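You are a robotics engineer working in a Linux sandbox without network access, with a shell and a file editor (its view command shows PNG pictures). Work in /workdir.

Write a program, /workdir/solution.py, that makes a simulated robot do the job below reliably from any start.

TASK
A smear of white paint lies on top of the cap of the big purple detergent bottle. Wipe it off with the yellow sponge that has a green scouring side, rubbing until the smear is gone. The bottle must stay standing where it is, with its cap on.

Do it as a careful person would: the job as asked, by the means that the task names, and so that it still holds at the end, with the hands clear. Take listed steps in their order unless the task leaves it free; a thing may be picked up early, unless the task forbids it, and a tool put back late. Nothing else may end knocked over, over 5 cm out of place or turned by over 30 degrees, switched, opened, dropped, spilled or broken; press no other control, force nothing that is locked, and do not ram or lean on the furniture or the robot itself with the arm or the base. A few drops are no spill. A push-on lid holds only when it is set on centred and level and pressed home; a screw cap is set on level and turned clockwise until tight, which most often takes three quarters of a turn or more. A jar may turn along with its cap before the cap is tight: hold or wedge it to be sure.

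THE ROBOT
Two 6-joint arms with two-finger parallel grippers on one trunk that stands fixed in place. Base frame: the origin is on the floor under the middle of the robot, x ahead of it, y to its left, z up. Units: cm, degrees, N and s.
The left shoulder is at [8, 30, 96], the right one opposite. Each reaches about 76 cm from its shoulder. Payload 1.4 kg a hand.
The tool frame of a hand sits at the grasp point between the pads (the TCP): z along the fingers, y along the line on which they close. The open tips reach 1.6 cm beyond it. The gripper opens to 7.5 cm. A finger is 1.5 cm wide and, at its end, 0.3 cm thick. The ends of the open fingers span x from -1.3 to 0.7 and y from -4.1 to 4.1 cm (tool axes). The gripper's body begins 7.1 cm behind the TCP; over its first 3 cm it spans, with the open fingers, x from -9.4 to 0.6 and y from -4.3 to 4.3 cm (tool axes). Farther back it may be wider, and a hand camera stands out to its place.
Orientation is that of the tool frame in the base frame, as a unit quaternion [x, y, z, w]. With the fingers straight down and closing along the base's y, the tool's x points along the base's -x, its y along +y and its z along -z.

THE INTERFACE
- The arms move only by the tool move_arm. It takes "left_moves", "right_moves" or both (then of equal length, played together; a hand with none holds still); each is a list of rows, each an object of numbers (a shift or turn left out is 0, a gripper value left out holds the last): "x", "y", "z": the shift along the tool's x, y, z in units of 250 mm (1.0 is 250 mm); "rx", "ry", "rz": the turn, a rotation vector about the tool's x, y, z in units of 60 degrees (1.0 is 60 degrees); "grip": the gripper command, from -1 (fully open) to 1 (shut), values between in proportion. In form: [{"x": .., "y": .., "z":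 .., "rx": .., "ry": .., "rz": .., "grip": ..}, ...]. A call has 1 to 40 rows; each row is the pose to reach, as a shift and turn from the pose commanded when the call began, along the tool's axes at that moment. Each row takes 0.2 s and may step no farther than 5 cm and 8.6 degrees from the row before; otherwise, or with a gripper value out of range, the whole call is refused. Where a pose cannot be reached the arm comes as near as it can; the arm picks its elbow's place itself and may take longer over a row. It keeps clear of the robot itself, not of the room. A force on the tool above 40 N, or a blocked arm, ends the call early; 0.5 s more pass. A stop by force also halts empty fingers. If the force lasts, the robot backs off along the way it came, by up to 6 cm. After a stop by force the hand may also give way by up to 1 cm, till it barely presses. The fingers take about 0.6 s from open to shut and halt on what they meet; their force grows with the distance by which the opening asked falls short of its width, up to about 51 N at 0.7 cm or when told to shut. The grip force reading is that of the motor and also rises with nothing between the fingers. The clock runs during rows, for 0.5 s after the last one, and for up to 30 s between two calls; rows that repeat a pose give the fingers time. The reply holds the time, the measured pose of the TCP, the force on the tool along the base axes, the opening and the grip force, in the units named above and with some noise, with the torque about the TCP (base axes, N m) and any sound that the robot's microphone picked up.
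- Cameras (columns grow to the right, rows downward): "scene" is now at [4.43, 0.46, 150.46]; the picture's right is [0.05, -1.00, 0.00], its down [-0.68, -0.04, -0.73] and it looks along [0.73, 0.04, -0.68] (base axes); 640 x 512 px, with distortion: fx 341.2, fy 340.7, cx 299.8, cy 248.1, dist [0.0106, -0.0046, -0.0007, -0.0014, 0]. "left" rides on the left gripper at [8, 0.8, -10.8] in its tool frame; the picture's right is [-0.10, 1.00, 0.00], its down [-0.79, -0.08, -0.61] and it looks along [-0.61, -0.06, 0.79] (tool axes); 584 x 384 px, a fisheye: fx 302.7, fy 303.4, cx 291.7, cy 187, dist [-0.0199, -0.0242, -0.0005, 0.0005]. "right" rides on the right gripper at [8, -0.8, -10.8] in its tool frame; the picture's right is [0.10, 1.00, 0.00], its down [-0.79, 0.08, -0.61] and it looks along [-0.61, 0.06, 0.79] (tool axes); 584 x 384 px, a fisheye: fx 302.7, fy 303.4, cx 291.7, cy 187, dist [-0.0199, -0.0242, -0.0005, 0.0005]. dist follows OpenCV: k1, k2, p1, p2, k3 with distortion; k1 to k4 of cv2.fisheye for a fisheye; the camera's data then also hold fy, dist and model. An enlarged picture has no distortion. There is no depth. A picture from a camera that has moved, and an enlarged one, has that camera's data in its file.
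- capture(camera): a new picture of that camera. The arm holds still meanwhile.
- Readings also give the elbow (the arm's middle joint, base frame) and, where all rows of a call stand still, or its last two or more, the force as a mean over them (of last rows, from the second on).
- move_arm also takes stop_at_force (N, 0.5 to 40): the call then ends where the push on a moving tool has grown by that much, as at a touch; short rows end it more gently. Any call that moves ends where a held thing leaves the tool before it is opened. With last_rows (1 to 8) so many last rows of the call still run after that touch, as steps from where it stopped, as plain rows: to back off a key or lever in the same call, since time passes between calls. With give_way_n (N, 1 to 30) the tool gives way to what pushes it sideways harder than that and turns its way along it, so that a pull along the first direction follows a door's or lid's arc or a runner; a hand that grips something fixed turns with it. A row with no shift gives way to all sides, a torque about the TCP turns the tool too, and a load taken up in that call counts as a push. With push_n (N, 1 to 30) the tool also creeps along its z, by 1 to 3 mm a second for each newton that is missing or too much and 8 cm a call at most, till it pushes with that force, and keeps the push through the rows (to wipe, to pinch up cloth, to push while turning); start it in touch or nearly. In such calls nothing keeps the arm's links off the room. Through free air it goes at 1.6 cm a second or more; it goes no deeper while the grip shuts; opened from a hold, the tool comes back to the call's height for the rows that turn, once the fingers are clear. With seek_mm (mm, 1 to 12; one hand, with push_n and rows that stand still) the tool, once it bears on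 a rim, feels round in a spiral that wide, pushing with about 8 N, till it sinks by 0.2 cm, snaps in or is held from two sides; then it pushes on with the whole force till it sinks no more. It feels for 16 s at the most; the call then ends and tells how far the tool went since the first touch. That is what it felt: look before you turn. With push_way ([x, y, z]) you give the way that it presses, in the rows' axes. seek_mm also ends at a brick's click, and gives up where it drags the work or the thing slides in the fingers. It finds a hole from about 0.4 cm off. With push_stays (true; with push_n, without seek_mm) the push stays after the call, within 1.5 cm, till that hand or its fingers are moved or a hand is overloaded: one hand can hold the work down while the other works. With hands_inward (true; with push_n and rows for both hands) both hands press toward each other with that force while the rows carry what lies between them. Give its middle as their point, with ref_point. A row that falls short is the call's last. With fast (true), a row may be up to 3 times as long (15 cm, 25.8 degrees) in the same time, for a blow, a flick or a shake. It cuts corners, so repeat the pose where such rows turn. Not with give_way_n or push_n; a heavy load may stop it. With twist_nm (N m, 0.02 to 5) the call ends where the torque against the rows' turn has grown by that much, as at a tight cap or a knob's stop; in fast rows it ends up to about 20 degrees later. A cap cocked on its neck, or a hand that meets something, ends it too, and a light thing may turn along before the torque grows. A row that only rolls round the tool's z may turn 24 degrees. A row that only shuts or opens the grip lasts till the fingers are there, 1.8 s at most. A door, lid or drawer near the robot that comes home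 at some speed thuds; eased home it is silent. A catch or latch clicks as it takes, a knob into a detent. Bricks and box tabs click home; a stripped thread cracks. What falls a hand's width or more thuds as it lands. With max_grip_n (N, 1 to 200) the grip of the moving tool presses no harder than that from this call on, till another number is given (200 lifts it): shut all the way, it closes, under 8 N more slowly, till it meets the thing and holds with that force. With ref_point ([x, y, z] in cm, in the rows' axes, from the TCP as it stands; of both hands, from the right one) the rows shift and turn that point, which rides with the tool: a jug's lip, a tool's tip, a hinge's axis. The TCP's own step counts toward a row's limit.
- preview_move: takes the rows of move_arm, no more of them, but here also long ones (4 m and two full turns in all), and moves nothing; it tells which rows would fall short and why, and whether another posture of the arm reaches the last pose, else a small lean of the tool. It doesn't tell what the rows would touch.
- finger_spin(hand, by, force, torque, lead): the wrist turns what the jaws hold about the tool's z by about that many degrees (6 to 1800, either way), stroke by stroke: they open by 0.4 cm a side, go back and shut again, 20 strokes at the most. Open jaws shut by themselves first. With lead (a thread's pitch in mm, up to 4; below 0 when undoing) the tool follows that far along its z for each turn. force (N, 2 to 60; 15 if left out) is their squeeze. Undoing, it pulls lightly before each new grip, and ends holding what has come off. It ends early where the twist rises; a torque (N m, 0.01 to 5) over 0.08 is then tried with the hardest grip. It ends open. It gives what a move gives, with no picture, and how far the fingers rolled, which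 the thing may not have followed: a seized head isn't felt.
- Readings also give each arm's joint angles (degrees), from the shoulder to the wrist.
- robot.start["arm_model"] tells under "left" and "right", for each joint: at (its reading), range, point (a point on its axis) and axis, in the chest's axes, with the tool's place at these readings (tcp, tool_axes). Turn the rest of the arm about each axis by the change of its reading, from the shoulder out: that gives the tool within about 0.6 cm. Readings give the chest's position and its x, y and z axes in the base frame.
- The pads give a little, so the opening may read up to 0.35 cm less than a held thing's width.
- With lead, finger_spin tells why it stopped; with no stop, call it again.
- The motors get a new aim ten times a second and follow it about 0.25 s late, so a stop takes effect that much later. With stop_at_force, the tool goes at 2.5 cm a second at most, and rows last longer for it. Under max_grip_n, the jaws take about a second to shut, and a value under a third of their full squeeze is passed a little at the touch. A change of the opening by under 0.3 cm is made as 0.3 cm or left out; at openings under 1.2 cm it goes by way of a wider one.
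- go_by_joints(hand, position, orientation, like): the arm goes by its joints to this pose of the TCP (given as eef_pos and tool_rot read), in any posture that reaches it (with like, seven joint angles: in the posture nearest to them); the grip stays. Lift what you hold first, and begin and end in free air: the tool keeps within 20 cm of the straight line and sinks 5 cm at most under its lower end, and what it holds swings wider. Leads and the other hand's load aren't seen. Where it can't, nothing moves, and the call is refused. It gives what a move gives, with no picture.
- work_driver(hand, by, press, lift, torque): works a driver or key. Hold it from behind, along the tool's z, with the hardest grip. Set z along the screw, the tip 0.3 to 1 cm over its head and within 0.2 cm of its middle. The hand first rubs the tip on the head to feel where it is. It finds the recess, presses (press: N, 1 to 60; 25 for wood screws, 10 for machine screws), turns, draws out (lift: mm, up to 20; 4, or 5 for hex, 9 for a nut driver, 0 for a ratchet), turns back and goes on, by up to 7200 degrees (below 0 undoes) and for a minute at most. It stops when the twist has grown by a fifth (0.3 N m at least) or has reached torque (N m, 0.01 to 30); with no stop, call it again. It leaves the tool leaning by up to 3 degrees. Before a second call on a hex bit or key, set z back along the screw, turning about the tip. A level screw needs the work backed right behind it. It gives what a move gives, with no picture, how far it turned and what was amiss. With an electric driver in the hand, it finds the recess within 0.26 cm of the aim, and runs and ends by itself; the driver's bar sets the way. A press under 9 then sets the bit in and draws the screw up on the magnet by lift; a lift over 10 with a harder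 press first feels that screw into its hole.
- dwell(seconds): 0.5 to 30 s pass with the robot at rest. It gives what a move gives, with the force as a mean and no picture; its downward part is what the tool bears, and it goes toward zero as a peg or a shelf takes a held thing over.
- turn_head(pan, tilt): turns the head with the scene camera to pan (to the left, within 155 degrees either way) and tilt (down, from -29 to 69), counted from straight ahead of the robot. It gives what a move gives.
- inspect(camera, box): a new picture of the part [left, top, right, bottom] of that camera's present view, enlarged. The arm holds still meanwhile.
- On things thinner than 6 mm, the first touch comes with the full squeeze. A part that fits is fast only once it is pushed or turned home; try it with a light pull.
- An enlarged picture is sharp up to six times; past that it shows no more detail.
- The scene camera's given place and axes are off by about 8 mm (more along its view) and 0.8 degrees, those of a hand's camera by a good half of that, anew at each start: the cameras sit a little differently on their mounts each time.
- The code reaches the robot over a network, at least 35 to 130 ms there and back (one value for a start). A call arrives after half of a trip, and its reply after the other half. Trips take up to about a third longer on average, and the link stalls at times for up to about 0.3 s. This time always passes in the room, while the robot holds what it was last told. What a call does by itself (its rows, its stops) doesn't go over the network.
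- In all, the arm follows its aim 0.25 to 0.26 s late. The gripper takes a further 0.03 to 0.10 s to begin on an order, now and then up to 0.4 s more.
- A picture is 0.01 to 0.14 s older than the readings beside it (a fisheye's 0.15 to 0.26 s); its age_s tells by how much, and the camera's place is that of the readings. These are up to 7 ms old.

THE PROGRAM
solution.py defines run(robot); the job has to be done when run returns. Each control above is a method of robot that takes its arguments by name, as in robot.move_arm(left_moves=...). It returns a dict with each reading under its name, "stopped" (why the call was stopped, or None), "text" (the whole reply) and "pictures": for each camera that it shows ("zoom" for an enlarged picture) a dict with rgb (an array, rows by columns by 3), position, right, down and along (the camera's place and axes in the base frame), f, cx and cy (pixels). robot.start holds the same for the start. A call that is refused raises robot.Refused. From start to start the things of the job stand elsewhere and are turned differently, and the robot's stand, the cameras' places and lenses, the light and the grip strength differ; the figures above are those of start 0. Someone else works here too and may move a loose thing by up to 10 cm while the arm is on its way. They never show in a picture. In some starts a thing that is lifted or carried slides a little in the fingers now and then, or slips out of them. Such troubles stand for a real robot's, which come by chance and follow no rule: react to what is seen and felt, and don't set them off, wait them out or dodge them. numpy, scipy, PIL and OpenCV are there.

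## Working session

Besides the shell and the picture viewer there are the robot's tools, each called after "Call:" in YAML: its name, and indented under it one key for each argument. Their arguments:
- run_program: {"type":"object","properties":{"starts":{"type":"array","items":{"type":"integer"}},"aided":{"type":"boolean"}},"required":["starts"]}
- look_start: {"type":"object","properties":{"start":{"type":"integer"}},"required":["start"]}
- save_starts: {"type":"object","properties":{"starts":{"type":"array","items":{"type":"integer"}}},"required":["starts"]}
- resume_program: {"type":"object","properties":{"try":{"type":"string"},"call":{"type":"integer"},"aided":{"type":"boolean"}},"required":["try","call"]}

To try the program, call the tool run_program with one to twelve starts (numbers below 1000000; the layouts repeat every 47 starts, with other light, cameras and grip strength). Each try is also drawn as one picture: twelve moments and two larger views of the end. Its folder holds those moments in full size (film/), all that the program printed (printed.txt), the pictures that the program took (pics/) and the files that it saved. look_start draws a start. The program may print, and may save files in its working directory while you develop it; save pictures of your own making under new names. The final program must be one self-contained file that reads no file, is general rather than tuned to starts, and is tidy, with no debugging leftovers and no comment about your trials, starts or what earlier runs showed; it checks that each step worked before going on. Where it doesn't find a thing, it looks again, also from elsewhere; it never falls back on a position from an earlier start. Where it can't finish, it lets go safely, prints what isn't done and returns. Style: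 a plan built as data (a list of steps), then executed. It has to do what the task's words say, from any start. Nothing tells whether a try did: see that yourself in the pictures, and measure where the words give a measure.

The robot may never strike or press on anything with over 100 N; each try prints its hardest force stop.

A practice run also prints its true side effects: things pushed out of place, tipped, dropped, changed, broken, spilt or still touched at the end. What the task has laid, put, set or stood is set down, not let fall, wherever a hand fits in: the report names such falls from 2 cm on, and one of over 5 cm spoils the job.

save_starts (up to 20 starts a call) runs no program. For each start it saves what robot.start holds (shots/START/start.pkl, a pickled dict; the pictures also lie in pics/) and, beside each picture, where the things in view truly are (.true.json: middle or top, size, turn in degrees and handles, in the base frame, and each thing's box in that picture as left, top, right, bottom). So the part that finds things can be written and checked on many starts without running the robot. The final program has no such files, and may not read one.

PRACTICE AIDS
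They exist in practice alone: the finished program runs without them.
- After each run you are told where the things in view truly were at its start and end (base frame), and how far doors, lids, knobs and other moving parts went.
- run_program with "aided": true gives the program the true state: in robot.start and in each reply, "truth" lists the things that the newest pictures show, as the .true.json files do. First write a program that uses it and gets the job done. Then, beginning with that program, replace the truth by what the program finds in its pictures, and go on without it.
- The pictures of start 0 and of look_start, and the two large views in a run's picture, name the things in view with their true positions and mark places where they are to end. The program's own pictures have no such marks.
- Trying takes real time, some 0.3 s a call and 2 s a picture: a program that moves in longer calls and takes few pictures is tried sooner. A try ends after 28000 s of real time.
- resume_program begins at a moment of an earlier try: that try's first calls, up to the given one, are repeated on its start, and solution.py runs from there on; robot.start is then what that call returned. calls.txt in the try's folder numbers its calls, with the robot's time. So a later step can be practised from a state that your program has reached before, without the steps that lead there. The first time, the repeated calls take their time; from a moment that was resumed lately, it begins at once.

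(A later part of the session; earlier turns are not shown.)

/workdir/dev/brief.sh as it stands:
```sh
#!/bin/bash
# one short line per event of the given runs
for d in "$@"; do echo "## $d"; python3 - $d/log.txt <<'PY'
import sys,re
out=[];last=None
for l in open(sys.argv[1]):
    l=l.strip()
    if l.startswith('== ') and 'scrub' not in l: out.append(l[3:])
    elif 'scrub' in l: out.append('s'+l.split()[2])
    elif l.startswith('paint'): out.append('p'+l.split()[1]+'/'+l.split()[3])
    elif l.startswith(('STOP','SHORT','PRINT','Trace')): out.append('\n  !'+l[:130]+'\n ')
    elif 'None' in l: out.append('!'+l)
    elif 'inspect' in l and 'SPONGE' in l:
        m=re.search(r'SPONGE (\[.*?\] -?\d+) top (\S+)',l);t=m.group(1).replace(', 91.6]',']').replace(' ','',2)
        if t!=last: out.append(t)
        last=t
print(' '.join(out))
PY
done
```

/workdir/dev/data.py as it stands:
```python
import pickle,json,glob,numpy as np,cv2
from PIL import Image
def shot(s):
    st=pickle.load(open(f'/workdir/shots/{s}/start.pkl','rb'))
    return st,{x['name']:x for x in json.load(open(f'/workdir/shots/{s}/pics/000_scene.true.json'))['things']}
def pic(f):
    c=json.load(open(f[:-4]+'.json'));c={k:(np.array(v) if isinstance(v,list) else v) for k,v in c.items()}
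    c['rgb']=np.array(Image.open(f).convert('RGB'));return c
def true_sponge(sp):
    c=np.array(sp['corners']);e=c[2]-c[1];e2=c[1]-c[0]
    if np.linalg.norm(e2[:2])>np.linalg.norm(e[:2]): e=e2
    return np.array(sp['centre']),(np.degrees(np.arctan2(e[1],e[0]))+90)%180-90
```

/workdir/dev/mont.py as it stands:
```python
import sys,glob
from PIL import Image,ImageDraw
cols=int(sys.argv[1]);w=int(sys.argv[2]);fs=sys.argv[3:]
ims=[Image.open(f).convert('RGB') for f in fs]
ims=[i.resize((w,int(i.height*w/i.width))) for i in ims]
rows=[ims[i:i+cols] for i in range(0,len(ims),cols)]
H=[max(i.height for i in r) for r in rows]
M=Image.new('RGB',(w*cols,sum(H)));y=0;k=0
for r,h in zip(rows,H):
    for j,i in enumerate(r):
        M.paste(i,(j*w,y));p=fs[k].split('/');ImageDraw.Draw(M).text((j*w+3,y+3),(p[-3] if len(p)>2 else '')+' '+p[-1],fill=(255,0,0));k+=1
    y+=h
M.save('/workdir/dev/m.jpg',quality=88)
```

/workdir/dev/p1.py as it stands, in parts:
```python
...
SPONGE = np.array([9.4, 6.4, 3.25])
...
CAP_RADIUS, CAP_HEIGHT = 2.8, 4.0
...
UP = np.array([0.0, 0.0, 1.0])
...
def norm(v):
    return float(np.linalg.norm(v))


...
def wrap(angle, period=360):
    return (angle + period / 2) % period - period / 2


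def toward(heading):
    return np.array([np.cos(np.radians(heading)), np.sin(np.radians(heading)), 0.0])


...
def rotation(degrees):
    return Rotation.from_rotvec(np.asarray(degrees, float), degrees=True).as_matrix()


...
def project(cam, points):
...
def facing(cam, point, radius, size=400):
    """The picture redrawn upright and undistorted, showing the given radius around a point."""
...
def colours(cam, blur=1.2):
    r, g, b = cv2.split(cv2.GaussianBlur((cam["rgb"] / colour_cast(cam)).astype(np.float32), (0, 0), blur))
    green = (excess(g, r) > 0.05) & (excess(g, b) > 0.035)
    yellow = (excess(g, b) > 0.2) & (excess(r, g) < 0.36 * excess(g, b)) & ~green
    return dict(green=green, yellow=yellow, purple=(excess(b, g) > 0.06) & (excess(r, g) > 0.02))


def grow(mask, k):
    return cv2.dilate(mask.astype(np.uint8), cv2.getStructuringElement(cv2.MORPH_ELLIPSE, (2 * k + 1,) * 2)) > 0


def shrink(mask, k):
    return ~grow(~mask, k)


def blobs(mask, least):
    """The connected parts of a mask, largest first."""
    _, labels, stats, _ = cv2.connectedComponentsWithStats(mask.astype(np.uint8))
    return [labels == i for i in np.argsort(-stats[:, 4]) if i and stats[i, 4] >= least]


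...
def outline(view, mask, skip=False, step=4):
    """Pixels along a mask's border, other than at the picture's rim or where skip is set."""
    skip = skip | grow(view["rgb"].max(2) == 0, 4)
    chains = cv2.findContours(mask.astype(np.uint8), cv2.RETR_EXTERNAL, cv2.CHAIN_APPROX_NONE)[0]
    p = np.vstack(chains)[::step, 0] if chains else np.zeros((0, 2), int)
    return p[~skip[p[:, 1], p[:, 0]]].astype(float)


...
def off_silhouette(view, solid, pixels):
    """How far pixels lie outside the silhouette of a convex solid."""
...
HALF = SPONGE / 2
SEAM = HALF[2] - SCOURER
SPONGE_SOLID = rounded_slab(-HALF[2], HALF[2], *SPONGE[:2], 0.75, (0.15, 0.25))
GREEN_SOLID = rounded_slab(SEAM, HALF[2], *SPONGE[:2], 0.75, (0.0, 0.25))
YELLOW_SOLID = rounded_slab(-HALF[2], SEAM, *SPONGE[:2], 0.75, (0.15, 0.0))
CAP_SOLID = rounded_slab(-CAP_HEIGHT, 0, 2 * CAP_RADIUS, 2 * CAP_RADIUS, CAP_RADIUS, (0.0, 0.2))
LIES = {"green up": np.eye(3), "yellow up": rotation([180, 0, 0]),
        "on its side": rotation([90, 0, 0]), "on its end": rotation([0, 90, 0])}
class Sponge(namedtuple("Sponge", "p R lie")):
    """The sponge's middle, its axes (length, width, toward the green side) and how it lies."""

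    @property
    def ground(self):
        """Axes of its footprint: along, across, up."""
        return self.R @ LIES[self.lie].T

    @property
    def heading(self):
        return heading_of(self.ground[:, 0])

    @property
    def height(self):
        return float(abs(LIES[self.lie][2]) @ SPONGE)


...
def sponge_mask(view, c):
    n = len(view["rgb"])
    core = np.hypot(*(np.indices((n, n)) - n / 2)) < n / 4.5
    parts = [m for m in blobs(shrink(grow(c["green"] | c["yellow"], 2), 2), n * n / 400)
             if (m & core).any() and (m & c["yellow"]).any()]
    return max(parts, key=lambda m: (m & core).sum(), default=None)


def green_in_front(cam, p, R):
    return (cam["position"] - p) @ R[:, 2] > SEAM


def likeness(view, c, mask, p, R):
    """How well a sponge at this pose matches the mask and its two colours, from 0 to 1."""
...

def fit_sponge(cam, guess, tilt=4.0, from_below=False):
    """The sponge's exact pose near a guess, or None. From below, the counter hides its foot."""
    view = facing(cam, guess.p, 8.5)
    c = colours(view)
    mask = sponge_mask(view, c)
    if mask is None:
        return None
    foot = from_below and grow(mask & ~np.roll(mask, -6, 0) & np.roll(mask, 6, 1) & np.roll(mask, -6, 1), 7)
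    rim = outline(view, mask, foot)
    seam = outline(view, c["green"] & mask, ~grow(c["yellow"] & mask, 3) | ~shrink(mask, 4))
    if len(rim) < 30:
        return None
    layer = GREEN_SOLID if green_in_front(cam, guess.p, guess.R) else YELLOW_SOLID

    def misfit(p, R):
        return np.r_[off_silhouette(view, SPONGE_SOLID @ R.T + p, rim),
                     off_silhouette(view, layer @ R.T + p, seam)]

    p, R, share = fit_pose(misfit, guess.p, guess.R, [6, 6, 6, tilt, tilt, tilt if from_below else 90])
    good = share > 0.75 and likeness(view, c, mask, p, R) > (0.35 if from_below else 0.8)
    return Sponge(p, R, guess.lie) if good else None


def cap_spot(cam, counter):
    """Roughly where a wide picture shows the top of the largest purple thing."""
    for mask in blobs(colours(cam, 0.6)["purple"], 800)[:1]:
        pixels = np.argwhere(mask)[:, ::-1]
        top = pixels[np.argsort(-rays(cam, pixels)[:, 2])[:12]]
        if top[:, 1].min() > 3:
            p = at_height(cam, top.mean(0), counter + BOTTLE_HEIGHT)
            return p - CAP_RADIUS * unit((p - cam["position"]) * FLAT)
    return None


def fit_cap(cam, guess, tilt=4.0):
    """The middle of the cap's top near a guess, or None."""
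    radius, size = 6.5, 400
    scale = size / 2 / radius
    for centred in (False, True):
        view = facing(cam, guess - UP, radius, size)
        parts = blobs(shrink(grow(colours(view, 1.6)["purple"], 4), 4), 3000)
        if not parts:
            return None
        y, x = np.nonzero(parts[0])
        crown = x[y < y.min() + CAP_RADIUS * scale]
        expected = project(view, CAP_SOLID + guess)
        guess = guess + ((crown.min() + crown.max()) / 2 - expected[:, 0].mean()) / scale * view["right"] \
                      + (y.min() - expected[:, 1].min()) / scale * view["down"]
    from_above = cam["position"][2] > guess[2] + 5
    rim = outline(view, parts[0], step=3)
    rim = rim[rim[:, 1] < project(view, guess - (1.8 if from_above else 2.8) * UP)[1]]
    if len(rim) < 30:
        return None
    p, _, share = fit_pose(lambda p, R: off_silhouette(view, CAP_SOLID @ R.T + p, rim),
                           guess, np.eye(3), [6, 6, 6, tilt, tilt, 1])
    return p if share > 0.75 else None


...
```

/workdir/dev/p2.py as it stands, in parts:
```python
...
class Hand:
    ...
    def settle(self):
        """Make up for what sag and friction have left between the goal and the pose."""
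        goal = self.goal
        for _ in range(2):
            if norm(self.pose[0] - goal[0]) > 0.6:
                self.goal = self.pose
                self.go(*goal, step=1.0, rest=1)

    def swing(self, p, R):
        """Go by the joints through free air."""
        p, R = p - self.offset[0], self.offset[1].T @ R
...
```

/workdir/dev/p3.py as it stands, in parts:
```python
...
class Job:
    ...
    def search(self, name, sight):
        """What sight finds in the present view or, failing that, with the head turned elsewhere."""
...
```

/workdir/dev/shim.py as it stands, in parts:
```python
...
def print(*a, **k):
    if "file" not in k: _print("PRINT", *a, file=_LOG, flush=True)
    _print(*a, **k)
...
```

Call:
run_program:
  starts: [0,12,15,35,4,43,33,46]
  aided: true

```text
start 0: the program ran to its end; ended at 101 s after 118 calls; force stops 0; side effects: sponge was laid on the spill, not wiped over it; picture: runs/015_start0/film.png
truly, at the start (base frame, cm): sponge middle [53.5, 18.3, 91.6]; canvas patch middle [61.7, -27.7, 90.1], its own corners [[69.5, -36.0, 90.7], [70.0, -20.4, 90.1], [54.3, -19.7, 90.2], [53.8, -35.4, 90.1]], 100% lying open; laundry detergent middle [60.0, -5.0, 104.1], turned 90.0 degrees; acrylic paints drawer middle [63.9, -50.5, 70.3], slid to 0.0 (shut 0.0, open 35.0); dye bottle middle [59.0, 18.8, 56.2], turned -92.0 degrees; mixing dish middle [76.0, 7.0, 91.0], turned 90.0 degrees; lid middle [60.0, -5.0, 116.6], turned 90.0 degrees; teaspoon middle [80.0, -13.0, 90.7], turned 90.0 degrees
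truly, at the end (base frame, cm): sponge middle [52.1, 14.6, 91.6]; canvas patch middle [61.7, -27.7, 90.1], its own corners [[69.5, -36.0, 90.7], [70.0, -20.4, 90.1], [54.3, -19.7, 90.2], [53.8, -35.4, 90.1]], 100% lying open; laundry detergent middle [60.0, -5.0, 104.1], turned 90.0 degrees; lid middle [60.0, -5.0, 116.6], turned 90.0 degrees; acrylic paints drawer middle [63.9, -50.5, 70.3], slid to 0.0 (shut 0.0, open 35.0)
truly, parts that move: acrylic paints drawer slides from 0 (shut) to 350 (open) mm: 0 at the start, 0 to 0 on the way, 0 at the end; dyes cupboard door turns from 0 (shut) to 100 (open) degrees: 0 at the start, 0 to 0 on the way, 0 at the end
Could not take the sponge flat: the sponge is not where it was
Could not take the sponge flat: the sponge is not where it was
Could not take the sponge flat: the sponge is not where it was
Could not take the sponge flat: the sponge is not where it was
Could not take the sponge flat: the sponge is not where it was
Could not take the sponge flat: the sponge is not where it was
Not done: take the sponge flat; carry it over the cap; rub the paint off; lay the sponge down; put it back in its place; see that the cap is clean

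start 12: the program ran to its end; ended at 28 s after 43 calls; force stops 0; side effects: sponge was laid on the spill, not wiped over it; picture: runs/015_start12/film.png
truly, at the start (base frame, cm): sponge middle [67.2, 5.9, 91.6]; canvas patch middle [66.7, -32.7, 90.1], its own corners [[74.5, -41.0, 90.7], [75.0, -25.4, 90.1], [59.3, -24.7, 90.2], [58.8, -40.4, 90.1]], 100% lying open; laundry detergent middle [65.0, -10.0, 104.1], turned 90.0 degrees; acrylic paints drawer middle [68.9, -55.5, 70.3], slid to 0.0 (shut 0.0, open 35.0); lid middle [65.0, -10.0, 116.6], turned 90.0 degrees; dye bottle middle [64.0, 13.8, 56.2], turned -92.0 degrees
truly, at the end (base frame, cm): sponge middle [69.6, 8.2, 91.6]; canvas patch middle [66.7, -32.7, 90.1], its own corners [[74.5, -41.0, 90.7], [75.0, -25.4, 90.1], [59.3, -24.7, 90.2], [58.8, -40.4, 90.1]], 100% lying open; laundry detergent middle [65.0, -10.0, 104.1], turned 90.0 degrees; lid middle [65.0, -10.0, 116.6], turned 90.0 degrees
truly, parts that move: acrylic paints drawer slides from 0 (shut) to 350 (open) mm: 0 at the start, 0 to 0 on the way, 0 at the end; small spray bottle trigger turns from 0 (shut) to 20 (open) degrees: -0 at the start, -0 to -0 on the way, -0 at the end
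Could not bring the sponge to the edge: the left hand cannot get at the sponge
Could not bring the sponge to the edge: the left hand cannot get at the sponge
Could not bring the sponge to the edge: the left hand cannot get at the sponge
Could not bring the sponge to the edge: the left hand cannot get at the sponge
Could not bring the sponge to the edge: the left hand cannot get at the sponge
Could not bring the sponge to the edge: the left hand cannot get at the sponge
Not done: bring the sponge to the edge; take the sponge flat; carry it over the cap; rub the paint off; lay the sponge down; put it back in its place; see that the cap is clean

start 15: the program ran to its end; ended at 10 s after 30 calls; force stops 0; side effects: sponge was laid on the spill, not wiped over it; picture: runs/015_start15/film.png
truly, at the start (base frame, cm): sponge middle [62.9, 2.9, 91.6]; canvas patch middle [61.7, -37.7, 90.1], its own corners [[69.5, -46.0, 90.7], [70.0, -30.4, 90.1], [54.3, -29.7, 90.2], [53.8, -45.4, 90.1]], 100% lying open; laundry detergent middle [60.0, -15.0, 104.1], turned 90.0 degrees; lid middle [60.0, -15.0, 116.6], turned 90.0 degrees; teaspoon middle [80.0, -23.0, 90.7], turned 90.0 degrees; acrylic paints drawer middle [63.9, -60.5, 70.3], slid to 0.0 (shut 0.0, open 35.0); dye bottle middle [59.0, 8.8, 56.2], turned -92.0 degrees
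truly, at the end (base frame, cm): sponge middle [62.9, 2.9, 91.6]; canvas patch middle [61.7, -37.7, 90.1], its own corners [[69.5, -46.0, 90.7], [70.0, -30.4, 90.1], [54.3, -29.7, 90.2], [53.8, -45.4, 90.1]], 100% lying open; laundry detergent middle [60.0, -15.0, 104.1], turned 90.0 degrees; lid middle [60.0, -15.0, 116.6], turned 90.0 degrees
truly, parts that move: acrylic paints drawer slides from 0 (shut) to 350 (open) mm: 0 at the start, 0 to 0 on the way, 0 at the end
Could not bring the sponge to the edge: the left hand cannot get at the sponge
Could not bring the sponge to the edge: the left hand cannot get at the sponge
Could not bring the sponge to the edge: the left hand cannot get at the sponge
Could not bring the sponge to the edge: the left hand cannot get at the sponge
Could not bring the sponge to the edge: the left hand cannot get at the sponge
Could not bring the sponge to the edge: the left hand cannot get at the sponge
Not done: bring the sponge to the edge; take the sponge flat; carry it over the cap; rub the paint off; lay the sponge down; put it back in its place; see that the cap is clean

start 35: the program ran to its end; ended at 104 s after 118 calls; force stops 0; side effects: sponge was laid on the spill, not wiped over it; picture: runs/015_start35/film.png
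truly, at the start (base frame, cm): sponge middle [68.8, 14.9, 91.6]; canvas patch middle [66.7, -32.7, 90.1], its own corners [[74.5, -41.0, 90.7], [75.0, -25.4, 90.1], [59.3, -24.7, 90.2], [58.8, -40.4, 90.1]], 100% lying open; laundry detergent middle [65.0, -10.0, 104.1], turned 90.0 degrees; acrylic paints drawer middle [68.9, -55.5, 70.3], slid to 0.0 (shut 0.0, open 35.0); lid middle [65.0, -10.0, 116.6], turned 90.0 degrees
truly, at the end (base frame, cm): sponge middle [56.2, 8.3, 91.6]; canvas patch middle [66.7, -32.7, 90.1], its own corners [[74.5, -41.0, 90.7], [75.0, -25.4, 90.1], [59.3, -24.7, 90.2], [58.8, -40.4, 90.1]], 100% lying open; laundry detergent middle [65.0, -10.0, 104.1], turned 90.0 degrees; lid middle [65.0, -10.0, 116.6], turned 90.0 degrees
truly, parts that move: acrylic paints drawer slides from 0 (shut) to 350 (open) mm: 0 at the start, 0 to 0 on the way, 0 at the end; small spray bottle trigger turns from 0 (shut) to 20 (open) degrees: -0 at the start, -0 to -0 on the way, -0 at the end
Could not take the sponge flat: the sponge is not where it was
Could not take the sponge flat: the sponge is not where it was
Could not take the sponge flat: the sponge is not where it was
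Could not take the sponge flat: the sponge is not where it was
Could not take the sponge flat: the sponge is not where it was
Could not take the sponge flat: the sponge is not where it was
Not done: take the sponge flat; carry it over the cap; rub the paint off; lay the sponge down; put it back in its place; see that the cap is clean

start 4: the program ran to its end; ended at 139 s after 104 calls; force stops 0; side effects: none; picture: runs/015_start4/film.png
truly, at the start (base frame, cm): sponge middle [48.8, 6.6, 91.6]; canvas patch middle [56.7, -32.7, 90.1], its own corners [[64.5, -41.0, 90.7], [65.0, -25.4, 90.1], [49.3, -24.7, 90.2], [48.8, -40.4, 90.1]], 100% lying open; laundry detergent middle [55.0, -10.0, 104.1], turned 90.0 degrees; dye bottle middle [54.0, 13.8, 56.2], turned -92.0 degrees; mixing dish middle [71.0, 2.0, 91.0], turned 90.0 degrees; acrylic paints drawer middle [58.9, -55.5, 70.3], slid to 0.0 (shut 0.0, open 35.0); lid middle [55.0, -10.0, 116.6], turned 90.0 degrees
truly, at the end (base frame, cm): sponge middle [49.5, 7.1, 91.6]; canvas patch middle [56.7, -32.7, 90.1], its own corners [[64.5, -41.0, 90.7], [65.0, -25.4, 90.1], [49.3, -24.7, 90.2], [48.8, -40.4, 90.1]], 100% lying open; laundry detergent middle [55.0, -10.0, 104.1], turned 90.0 degrees; lid middle [55.0, -10.0, 116.6], turned 90.0 degrees
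truly, parts that move: acrylic paints drawer slides from 0 (shut) to 350 (open) mm: 0 at the start, 0 to 0 on the way, 0 at the end; dyes cupboard door turns from 0 (shut) to 100 (open) degrees: 0 at the start, 0 to 0 on the way, 0 at the end
Done: the cap is clean and the sponge is laid down.

start 43: the program ran to its end; ended at 10 s after 30 calls; force stops 0; side effects: sponge was laid on the spill, not wiped over it; picture: runs/015_start43/film.png
truly, at the start (base frame, cm): sponge middle [46.1, 10.8, 91.6]; canvas patch middle [56.7, -32.7, 90.1], its own corners [[64.5, -41.0, 90.7], [65.0, -25.4, 90.1], [49.3, -24.7, 90.2], [48.8, -40.4, 90.1]], 100% lying open; laundry detergent middle [55.0, -10.0, 104.1], turned 90.0 degrees; dye bottle middle [54.0, 13.8, 56.2], turned -92.0 degrees; mixing dish middle [71.0, 2.0, 91.0], turned 90.0 degrees; acrylic paints drawer middle [58.9, -55.5, 70.3], slid to 0.0 (shut 0.0, open 35.0); lid middle [55.0, -10.0, 116.6], turned 90.0 degrees
truly, at the end (base frame, cm): sponge middle [46.1, 10.8, 91.6]; canvas patch middle [56.7, -32.7, 90.1], its own corners [[64.5, -41.0, 90.7], [65.0, -25.4, 90.1], [49.3, -24.7, 90.2], [48.8, -40.4, 90.1]], 100% lying open; laundry detergent middle [55.0, -10.0, 104.1], turned 90.0 degrees; lid middle [55.0, -10.0, 116.6], turned 90.0 degrees; acrylic paints drawer middle [58.9, -55.5, 70.3], slid to 0.0 (shut 0.0, open 35.0)
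truly, parts that move: acrylic paints drawer slides from 0 (shut) to 350 (open) mm: 0 at the start, 0 to 0 on the way, 0 at the end
Could not bring the sponge to the edge: the left hand cannot reach [ 44.   8. 104.]
Could not bring the sponge to the edge: the left hand cannot reach [ 44.   8. 104.]
Could not bring the sponge to the edge: the left hand cannot reach [ 44.   8. 104.]
Could not bring the sponge to the edge: the left hand cannot reach [ 44.   8. 104.]
Could not bring the sponge to the edge: the left hand cannot reach [ 44.   8. 104.]
Could not bring the sponge to the edge: the left hand cannot reach [ 44.   8. 104.]
Not done: bring the sponge to the edge; take the sponge flat; carry it over the cap; rub the paint off; lay the sponge down; put it back in its place; see that the cap is clean

start 33: the program ran to its end; ended at 152 s after 117 calls; force stops 0; side effects: none; picture: runs/015_start33/film.png
truly, at the start (base frame, cm): sponge middle [60.6, 4.5, 91.6]; canvas patch middle [61.7, -32.7, 90.1], its own corners [[69.5, -41.0, 90.7], [70.0, -25.4, 90.1], [54.3, -24.7, 90.2], [53.8, -40.4, 90.1]], 100% lying open; laundry detergent middle [60.0, -10.0, 104.1], turned 90.0 degrees; acrylic paints drawer middle [63.9, -55.5, 70.3], slid to 0.0 (shut 0.0, open 35.0); lid middle [60.0, -10.0, 116.6], turned 90.0 degrees; dye bottle middle [59.0, 13.8, 56.2], turned -92.0 degrees; teaspoon middle [80.0, -18.0, 90.7], turned 90.0 degrees
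truly, at the end (base frame, cm): sponge middle [62.1, 4.4, 91.6]; canvas patch middle [61.7, -32.7, 90.1], its own corners [[69.5, -41.0, 90.7], [70.0, -25.4, 90.1], [54.3, -24.7, 90.2], [53.8, -40.4, 90.1]], 100% lying open; laundry detergent middle [60.0, -10.0, 104.1], turned 90.0 degrees; lid middle [60.0, -10.0, 116.6], turned 90.0 degrees
truly, parts that move: acrylic paints drawer slides from 0 (shut) to 350 (open) mm: 0 at the start, 0 to 0 on the way, 0 at the end; small spray bottle trigger turns from 0 (shut) to 20 (open) degrees: -0 at the start, -0 to -0 on the way, -0 at the end; dyes cupboard door turns from 0 (shut) to 100 (open) degrees: 0 at the start, 0 to 0 on the way, 0 at the end
Done: the cap is clean and the sponge is laid down.

start 46: the program ran to its end; ended at 116 s after 93 calls; force stops 0; side effects: none; picture: runs/015_start46/film.png
truly, at the start (base frame, cm): sponge middle [50.6, 10.6, 91.6]; canvas patch middle [61.7, -37.7, 90.1], its own corners [[69.5, -46.0, 90.7], [70.0, -30.4, 90.1], [54.3, -29.7, 90.2], [53.8, -45.4, 90.1]], 100% lying open; laundry detergent middle [60.0, -15.0, 104.1], turned 90.0 degrees; lid middle [60.0, -15.0, 116.6], turned 90.0 degrees; teaspoon middle [80.0, -23.0, 90.7], turned 90.0 degrees; acrylic paints drawer middle [63.9, -60.5, 70.3], slid to 0.0 (shut 0.0, open 35.0); dye bottle middle [59.0, 8.8, 56.2], turned -92.0 degrees
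truly, at the end (base frame, cm): sponge middle [50.5, 10.3, 91.6]; canvas patch middle [61.7, -37.7, 90.1], its own corners [[69.5, -46.0, 90.7], [70.0, -30.4, 90.1], [54.3, -29.7, 90.2], [53.8, -45.4, 90.1]], 100% lying open; laundry detergent middle [60.0, -15.0, 104.1], turned 90.0 degrees; lid middle [60.0, -15.0, 116.6], turned 90.0 degrees
truly, parts that move: acrylic paints drawer slides from 0 (shut) to 350 (open) mm: 0 at the start, 0 to 0 on the way, 0 at the end; dyes cupboard door turns from 0 (shut) to 100 (open) degrees: 0 at the start, 0 to 0 on the way, 0 at the end
Done: the cap is clean and the sponge is laid down.
```

```bash
cd /workdir/runs; ../dev/brief.sh 015_*
```

```text
## 015_start0
[53.5,18.3]88 p0.9416/0.465 twist 60.0 2.0 [52.7,19.4]-41 lift_over [52.1,14.6]10 !fit_sponge None !fit_sponge None 
  !PRINT Could not take the sponge flat: the sponge is not where it was
  withdraw p0.9383/0.443 !fit_sponge None !fit_sponge None 
  !PRINT Could not take the sponge flat: the sponge is not where it was
  withdraw p0.9416/0.445 !fit_sponge None !fit_sponge None 
  !PRINT Could not take the sponge flat: the sponge is not where it was
  withdraw p0.9394/0.444 !fit_sponge None !fit_sponge None 
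  !PRINT Could not take the sponge flat: the sponge is not where it was
  withdraw p0.9383/0.443 !fit_sponge None !fit_sponge None 
  !PRINT Could not take the sponge flat: the sponge is not where it was
  withdraw p0.9394/0.444 !fit_sponge None !fit_sponge None 
  !PRINT Could not take the sponge flat: the sponge is not where it was
  withdraw 
  !PRINT Not done: take the sponge flat; carry it over the cap; rub the paint off; lay the sponge down; put it back in its place; see
 
## 015_start12
[67.2,5.9]16 p0.9648/0.489 twist -36.2 5.0 [69.6,8.2]52 twist -60.0 2.0 
  !PRINT Could not bring the sponge to the edge: the left hand cannot get at the sponge
  withdraw p0.9596/0.468 twist -60.0 2.0 
  !PRINT Could not bring the sponge to the edge: the left hand cannot get at the sponge
  withdraw p0.9578/0.467 twist -60.0 2.0 
  !PRINT Could not bring the sponge to the edge: the left hand cannot get at the sponge
  withdraw p0.9585/0.467 twist -60.0 2.0 
  !PRINT Could not bring the sponge to the edge: the left hand cannot get at the sponge
  withdraw p0.9581/0.465 twist -60.0 2.0 
  !PRINT Could not bring the sponge to the edge: the left hand cannot get at the sponge
  withdraw p0.9581/0.464 twist -60.0 2.0 
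  !PRINT Could not bring the sponge to the edge: the left hand cannot get at the sponge
  withdraw 
  !PRINT Not done: bring the sponge to the edge; take the sponge flat; carry it over the cap; rub the paint off; lay the sponge down;
 
## 015_start15
[62.9,2.9]67 p0.9512/0.471 twist 60.0 2.0 
  !PRINT Could not bring the sponge to the edge: the left hand cannot get at the sponge
  withdraw p0.9482/0.469 twist 60.0 2.0 
  !PRINT Could not bring the sponge to the edge: the left hand cannot get at the sponge
  withdraw p0.9497/0.468 twist 60.0 2.0 
  !PRINT Could not bring the sponge to the edge: the left hand cannot get at the sponge
  withdraw p0.9486/0.465 twist 60.0 2.0 
  !PRINT Could not bring the sponge to the edge: the left hand cannot get at the sponge
  withdraw p0.9486/0.465 twist 60.0 2.0 
  !PRINT Could not bring the sponge to the edge: the left hand cannot get at the sponge
  withdraw p0.9475/0.462 twist 60.0 2.0 
  !PRINT Could not bring the sponge to the edge: the left hand cannot get at the sponge
  withdraw 
  !PRINT Not done: bring the sponge to the edge; take the sponge flat; carry it over the cap; rub the paint off; lay the sponge down;
 
## 015_start33
[60.6,4.5]89 p0.9435/0.467 twist 60.0 2.0 [59.9,5.3]-36 lift_over 
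  !STOP stopped in row 1 (left hand): the held thing left the tool; the commanded pose is now the measured one [4.48, 6.5, 7.51, 0.1]
  [50.9,6.4]10 [51.0,6.3,91.7] 9 p0.9409/0.446 s1.0 [62.0,-18.8,122.3] 20 p0.1711/0.112 s1.0 [62.1,-18.7,122.4] 20 p0.0000/0.053 s1.0 [62.3,-18.8,122.3] 20 p0.0000/0.046 [52.5,6.3]10 lift_over [61.4,4.3]-52 twist -47.6 0.0 [62.1,4.4]87 p0.0000/0.046 
  !PRINT Done: the cap is clean and the sponge is laid down.
 
## 015_start35
[68.8,14.9]-16 p0.9515/0.467 twist 3.1 5.0 [64.3,16.5]-10 lift_over 
  !STOP stopped in row 1 (left hand): the held thing left the tool; the commanded pose is now the measured one [4.44, 5.7, 7.5, 0.0]
  [56.2,8.3]10 !fit_sponge None !fit_sponge None 
  !PRINT Could not take the sponge flat: the sponge is not where it was
  withdraw p0.9453/0.448 !fit_sponge None !fit_sponge None 
  !PRINT Could not take the sponge flat: the sponge is not where it was
  withdraw p0.9435/0.446 !fit_sponge None !fit_sponge None 
  !PRINT Could not take the sponge flat: the sponge is not where it was
  withdraw p0.9457/0.447 !fit_sponge None !fit_sponge None 
  !PRINT Could not take the sponge flat: the sponge is not where it was
  withdraw p0.9468/0.448 !fit_sponge None !fit_sponge None 
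  !PRINT Could not take the sponge flat: the sponge is not where it was
  withdraw p0.9457/0.448 !fit_sponge None !fit_sponge None 
  !PRINT Could not take the sponge flat: the sponge is not where it was
  withdraw 
  !PRINT Not done: take the sponge flat; carry it over the cap; rub the paint off; lay the sponge down; put it back in its place; see
 
## 015_start4
[48.8,6.6]70 p0.9460/0.467 twist 60.0 2.0 [48.0,7.6]-55 lift_over 
  !STOP stopped in row 1 (left hand): the held thing left the tool; the commanded pose is now the measured one [4.48, 7.4, 7.5, 0.1]
  [46.3,6.8]11 [46.4,6.9,91.7] 10 p0.9453/0.448 s1.0 [57.6,-18.6,123.1] 21 p0.1762/0.121 s1.0 [57.5,-18.8,122.9] 21 p0.0000/0.054 s1.0 [57.5,-19.0,122.6] 22 p0.0000/0.045 [47.9,6.7]11 lift_over [49.5,7.1]80 p0.0000/0.045 
  !PRINT Done: the cap is clean and the sponge is laid down.
 
## 015_start43
[46.1,10.8]61 p0.9299/0.467 lift_over 
  !PRINT Could not bring the sponge to the edge: the left hand cannot reach [ 44.   8. 104.]
  withdraw p0.9284/0.465 lift_over 
  !PRINT Could not bring the sponge to the edge: the left hand cannot reach [ 44.   8. 104.]
  withdraw p0.9291/0.463 lift_over 
  !PRINT Could not bring the sponge to the edge: the left hand cannot reach [ 44.   8. 104.]
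  withdraw p0.9273/0.460 lift_over 
  !PRINT Could not bring the sponge to the edge: the left hand cannot reach [ 44.   8. 104.]
  withdraw p0.9299/0.460 lift_over 
  !PRINT Could not bring the sponge to the edge: the left hand cannot reach [ 44.   8. 104.]
  withdraw p0.9273/0.458 lift_over 
  !PRINT Could not bring the sponge to the edge: the left hand cannot reach [ 44.   8. 104.]
  withdraw 
  !PRINT Not done: bring the sponge to the edge; take the sponge flat; carry it over the cap; rub the paint off; lay the sponge down;
 
## 015_start46
[50.6,10.6]40 p0.9420/0.462 lift_over [51.3,4.7]10 [51.4,4.8,91.7] 9 p0.9380/0.444 s1.0 [61.2,-23.8,122.3] 15 p0.2177/0.131 s1.0 [61.5,-23.8,122.2] 15 p0.0000/0.053 s1.0 [61.3,-23.7,122.3] 15 p0.0000/0.044 [52.3,5.1]10 lift_over [50.5,10.3]35 p0.0000/0.045 
  !PRINT Done: the cap is clean and the sponge is laid down.
 
```

```bash
cd /workdir/runs; grep -A13 "== twist" 015_start12/log.txt | head -14 | cut -c1-150; grep -A8 "==== take" 015_start0/log.txt | head -9 | cut -c1-150; python3 ../dev/mont.py 3 440 $(ls 015_start0/pics/*_right.png | sed -n 2,3p) $(ls 015_start35/pics/*_right.png | sed -n 2,3p) $(ls 015_start12/pics/*_left.png | sed -n '2p') $(ls 015_start4/pics/*_right.png | sed -n 2p)
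```

```text
== twist -36.2 5.0
  [11] t8 l swing goal[ 59.7   6.8 104.1] off[0. 0. 0.] rot[0. 0. 0.] lag[0. 0. 0.] w7.49 g0.1 room0.6
  [12] t10 l play goal[61.5  6.9 99.2] off[0.2 0.2 0. ] rot[ 0.1 -0.2  0.6] lag[0.2 0.2 0. ] w7.49 g0.0 room1.6
  [13] capture left SPONGE [67.2, 5.9, 91.6] 16 top 93.2 LID [65.0, -10.0, 116.6]
     fit_sponge [67.7  6.  91.7] h16.0 up[ 1.  -2.4 57.2] green up
     relocate by [0.7 1.5 1.1] offset[0.6 1.7 0.9] tilt[-2.4 -1.   0.4] pose[ 62.2   8.8 100.1]
  [14] t11 l grip goal[ 62.2   8.8 100.1] off[ 0.   0.  -0.2] rot[ 0.  0. -0.] lag[ 0.2  0.2 -0.1] w4.21 g0.0 room1.6
  [15] t13 l play goal[64.1  7.3 96.8] off[0.2 0.3 0. ] rot[-0.6 -0.4  0.4] lag[0.4 0.4 0. ] w4.21 g0.0 room0.2
  [16] t15 l play goal[65.1  6.8 93.8] off[0.2 0.2 1.5] rot[-1.1 -1.4  0.3] lag[0.4 0.4 1.5] w4.21 g0.0 room0.2
  [17] t18 l play goal[60.6  9.  93.8] off[1.4 0.1 0.3] rot[-0.5 -2.9  0.9] lag[1.6 0.2 0.3] w4.21 g0.8 room5.2
  [18] t20 l play goal[60.6  9.  98.8] off[ 0.2  0.4 -1.4] rot[0.7 0.6 0.7] lag[ 0.4  0.6 -1.4] w4.21 g0.0 room3.2
  [19] t21 l grip goal[60.6  9.  98.8] off[ 0.2  0.4 -0.9] rot[0.5 0.4 0.5] lag[ 0.4  0.5 -0.9] w7.49 g0.1 room3.2
  [20] t22 l play goal[ 57.7  11.3 105.2] off[ 0.2  0.  -1.9] rot[0.6 1.6 0.5] lag[ 0.4  0.2 -1.9] w7.49 g0.0 room2.8
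  [21] t24 l swing goal[ 36.3  39.  100. ] off[0. 0. 0.] rot[0. 0. 0.] lag[0. 0. 0.] w7.49 g0.1 room6.1
==== take
  [39] t38 r swing goal[ 40.1  12.9 101.7] off[0. 0. 0.] rot[0. 0. 0.] lag[0. 0. 0.] w7.5 g0.0 room11.6
  [40] t40 r play goal[40.3 12.6 93.3] off[-0.1 -0.1 -0.2] rot[-0.2  0.2  0. ] lag[-0.1 -0.1 -0.2] w7.5 g0.0 room11.4
  [41] t41 r play goal[42.2 13.  92.8] off[-0.5 -0.6 -0.7] rot[-0.8  0.4 -1. ] lag[-0.5 -0.6 -0.7] w7.5 g0.0 room12.1
  [42] capture right SPONGE [52.1, 14.6, 91.6] 10 top 93.2 LID [60.0, -5.0, 116.6]
     fit_sponge None
  [43] t43 r play goal[40.8 12.7 94.2] off[ 0.4 -0.4 -1.4] rot[-0.8  0.4 -0.9] lag[ 0.4 -0.4 -1.4] w7.5 g0.0 room11.6
  [44] capture right SPONGE [52.1, 14.6, 91.6] 10 top 93.2 LID [60.0, -5.0, 116.6]
     fit_sponge None
```

View /workdir/dev/m.jpg

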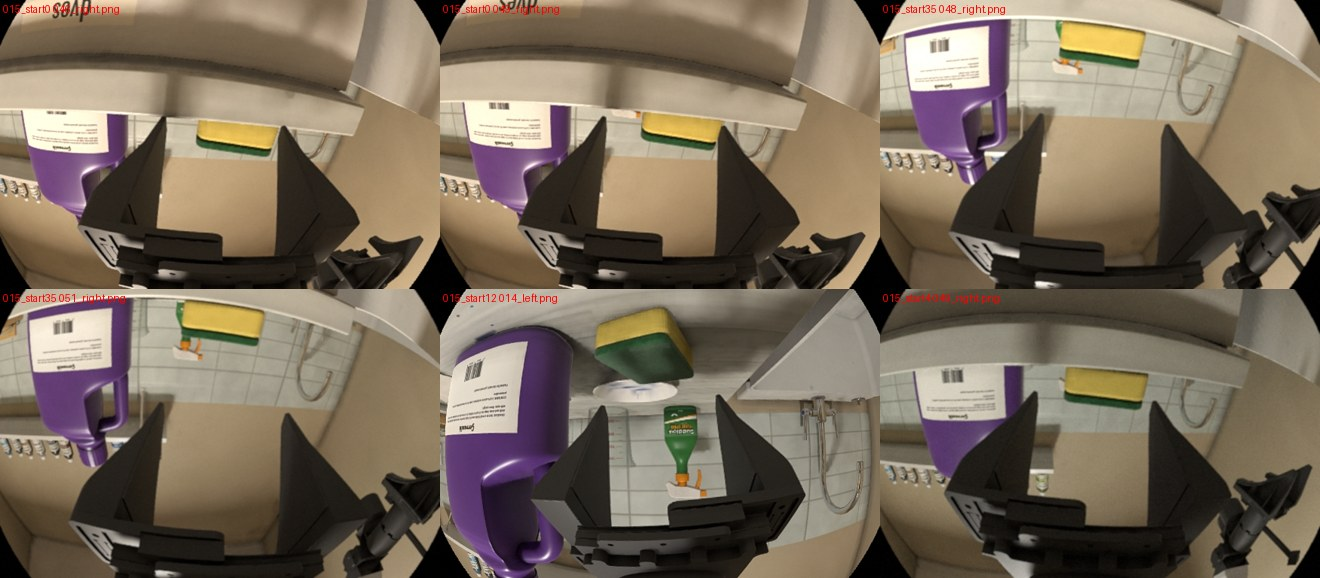

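```bash
cd /workdir/dev; python3 - <<'EOF'
s=open('p1.py').read()
a=s.index('def fit_sponge('); b=s.index('def cap_spot(')
s=s[:a]+'''def fit_sponge(cam, guess, tilt=4.0):
    """The sponge's exact pose near a guess, or None."""
    view = facing(cam, guess.p, 8.5)
    c = colours(view)
    mask = sponge_mask(view, c)
    if mask is None:
        return None
    rim = outline(view, mask)
    seam = outline(view, c["green"] & mask, ~grow(c["yellow"] & mask, 3) | ~shrink(mask, 4))
    if len(rim) < 30:
        return None
    layer = GREEN_SOLID if green_in_front(cam, guess.p, guess.R) else YELLOW_SOLID

    def misfit(p, R):
        return np.r_[off_silhouette(view, SPONGE_SOLID @ R.T + p, rim),
                     off_silhouette(view, layer @ R.T + p, seam)]

    p, R, share = fit_pose(misfit, guess.p, guess.R, [6, 6, 6, tilt, tilt, 90])
    return Sponge(p, R, guess.lie) if share > 0.7 and likeness(view, c, mask, p, R) > 0.75 else None


def lined_up(view, solid, p, mask):
    """The place p shifted across the view till the solid's top there is on the top of a mask."""
    scale = view["f"] / norm(p - view["position"])
    y, x = np.nonzero(mask)
    crown = x[y < y.min() + CAP_RADIUS * scale]
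    uv = project(view, solid + p)
    sideways = (crown.min() + crown.max() - uv[:, 0].min() - uv[:, 0].max()) / 2
    return p + (sideways * view["right"] + (y.min() - uv[:, 1].min()) * view["down"]) / scale


def fit_end(cam, sponge):
    """Where a camera below the counter's top sees the sponge's near end, or None.

    Only the yellow is used, and not its foot, which the counter hides."""
    view = facing(cam, sponge.end, 9)
    c = colours(view)
    solid = YELLOW_SOLID @ sponge.R.T + sponge.p - sponge.end
    for mask in blobs(grow(shrink(c["yellow"], 2), 2), 800)[:2]:
        foot = mask & ~np.roll(mask, -6, 0) & np.roll(mask, 6, 1) & np.roll(mask, -6, 1)
        rim = outline(view, mask, grow(foot, 7), step=2)
        if len(rim) > 50:
            p, _, share = fit_pose(lambda p, R: off_silhouette(view, solid @ R.T + p, rim),
                                   lined_up(view, solid, sponge.end, mask), np.eye(3), [3, 3, 3, 3, 2, 2])
            if share > 0.8:
                return p
    return None


'''+s[b:]
s=s.replace('''    @property
    def height(self):
        return float(abs(LIES[self.lie][2]) @ SPONGE)
''','''    @property
    def height(self):
        return float(abs(LIES[self.lie][2]) @ SPONGE)

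    @property
    def end(self):
        """The point near the top of the end that faces the robot."""
        return self.p - HALF[0] * toward(wrap(self.heading, 180)) + SEAM * UP
''')
a=s.index('    radius, size = 6.5, 400'); b=s.index('    from_above = cam')
s=s[:a]+'''    for _ in range(2):
        view = facing(cam, guess - UP, 6.5)
        parts = blobs(shrink(grow(colours(view, 1.6)["purple"], 4), 4), 3000)
        if not parts:
            return None
        guess = lined_up(view, CAP_SOLID, guess, parts[0])
'''+s[b:]
open('p1.py','w').write(s)
EOF
cat > t12.py <<'EOF'
exec(open('p1.py').read())
from data import *
import re,sys
np.set_printoptions(precision=1,suppress=True,linewidth=200)
_fp=fit_pose
def fit_pose(*a):
    global last
    last=_fp(*a);return last
for d in sys.argv[1:]:
    L=open(d+'/log.txt').read().split('\n');caps=[l for l in L if 'capture right' in l];fs=sorted(glob.glob(d+'/pics/*_right.png'))[1:]
    for l,f in list(zip(caps,fs))[:3]:
        m=re.search(r'SPONGE (\[.*?\]) (-?\d+)',l)
        if not m: continue
        S=Sponge(np.array(eval(m.group(1))),rotation(float(m.group(2))*UP),'green up');cam=pic(f);o=[]
        for e in ([0,0,0],[1.5,1.5,-1.5],[-1.5,-1.5,1.5]):
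            last=None;p=fit_end(cam,S._replace(p=S.p+e));o+=[None if p is None else p-S.end, last and round(last[2],2)]
        print(f[8:],*o)
EOF
python3 t12.py ../runs/015_start{0,35,4,33,46} ../runs/014_start{2,28}; python3 t5.py 2>&1 | sed -n 4,8p
```

```text
015_start0/pics/046_right.png [-2.2  0.9  2.8] 1.0 [-2.2  0.9  2.8] 1.0 [-2.2  1.   2.8] 1.0
015_start0/pics/049_right.png [-2.9  1.2  2.7] 0.98 [-2.9  1.2  2.7] 0.98 [-2.9  1.2  2.7] 0.98
015_start0/pics/061_right.png [-2.2  0.9  2.8] 1.0 [-2.2  0.9  2.8] 1.0 [-2.2  1.   2.8] 1.0
015_start35/pics/048_right.png [ 0.2 -0.1 -1.8] 1.0 [ 0.2 -0.1 -1.8] 0.98 [ 0.2 -0.1 -1.8] 0.99
015_start35/pics/051_right.png [-0.1  0.  -1.8] 1.0 [-0.1  0.  -1.8] 1.0 [-0.   0.1 -1.8] 1.0
015_start35/pics/063_right.png [ 0.2 -0.1 -1.8] 0.99 [ 0.2 -0.1 -1.8] 0.98 [ 0.3 -0.1 -1.8] 1.0
015_start4/pics/049_right.png [-0.4  0.2  1.3] 1.0 [-0.4  0.2  1.3] 1.0 [-0.4  0.2  1.3] 1.0
015_start4/pics/052_right.png [-0.4  0.2  1.3] 1.0 [-0.4  0.2  1.2] 1.0 [-0.4  0.2  1.3] 1.0
015_start4/pics/054_right.png [-0.4  0.1  1.3] 1.0 [-0.4  0.1  1.3] 1.0 [-0.4  0.1  1.3] 1.0
015_start33/pics/048_right.png [-0.8  0.   0.7] 1.0 [-0.8  0.1  0.7] 1.0 [-0.8  0.   0.7] 1.0
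015_start33/pics/051_right.png [-0.8  0.1  0.7] 1.0 [-0.8  0.1  0.7] 1.0 [-0.8  0.1  0.7] 1.0
015_start33/pics/053_right.png [-0.8  0.1  0.7] 1.0 [-0.8  0.1  0.8] 1.0 [-0.8  0.1  0.8] 1.0
015_start46/pics/033_right.png [-0.5 -0.3  0.8] 0.99 [-0.5 -0.3  0.8] 0.98 [-0.5 -0.3  0.8] 1.0
015_start46/pics/036_right.png [-0.2 -0.2  0.9] 1.0 [-0.3 -0.2  0.9] 1.0 [-0.2 -0.2  1. ] 1.0
015_start46/pics/038_right.png [-0.2 -0.3  0.9] 1.0 [-0.2 -0.3  0.9] 1.0 [-0.2 -0.3  0.9] 1.0
014_start2/pics/053_right.png [ 2.1 -0.2 -1.7] 1.0 [ 2.  -0.2 -1.7] 1.0 [ 2.1 -0.2 -1.7] 1.0
014_start2/pics/056_right.png [ 2.4  0.1 -1.4] 1.0 [ 2.3  0.  -1.4] 1.0 [ 2.4  0.1 -1.4] 1.0
014_start2/pics/058_right.png [ 2.3  0.1 -1.3] 0.98 [ 2.3  0.  -1.4] 0.98 [ 2.3  0.1 -1.4] 0.92
014_start28/pics/048_right.png [ 1.  -0.5 -2.4] 1.0 [ 1.  -0.5 -2.4] 1.0 [ 1.  -0.5 -2.4] 1.0
014_start28/pics/051_right.png [ 1.1 -0.1 -2.4] 1.0 [ 1.2 -0.1 -2.4] 1.0 [ 1.1 -0.1 -2.4] 1.0
014_start28/pics/053_right.png [ 1.1 -0.  -2.4] 1.0 [ 1.1 -0.  -2.4] 1.0 [ 1.1 -0.  -2.4] 1.0
15 [2.27 0.84 0.23] 0.9 [-0.66 -0.28  0.21] edge -14.01
2 [ 1.26 -1.5   0.11] -0.5 [-0.92  0.03  0.39] edge -14.07
0 [-0.08  0.32 -0.86] 0.3 [ 0.03 -0.03  0.22] edge -13.82
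1 [-1.07  1.11 -0.53] 0.4 [-0.15 -0.33  0.1 ] edge -13.8
10 [ 1.48  0.54 -1.12] 0.4 [-0.18 -0.02 -0.03] edge -13.88
```

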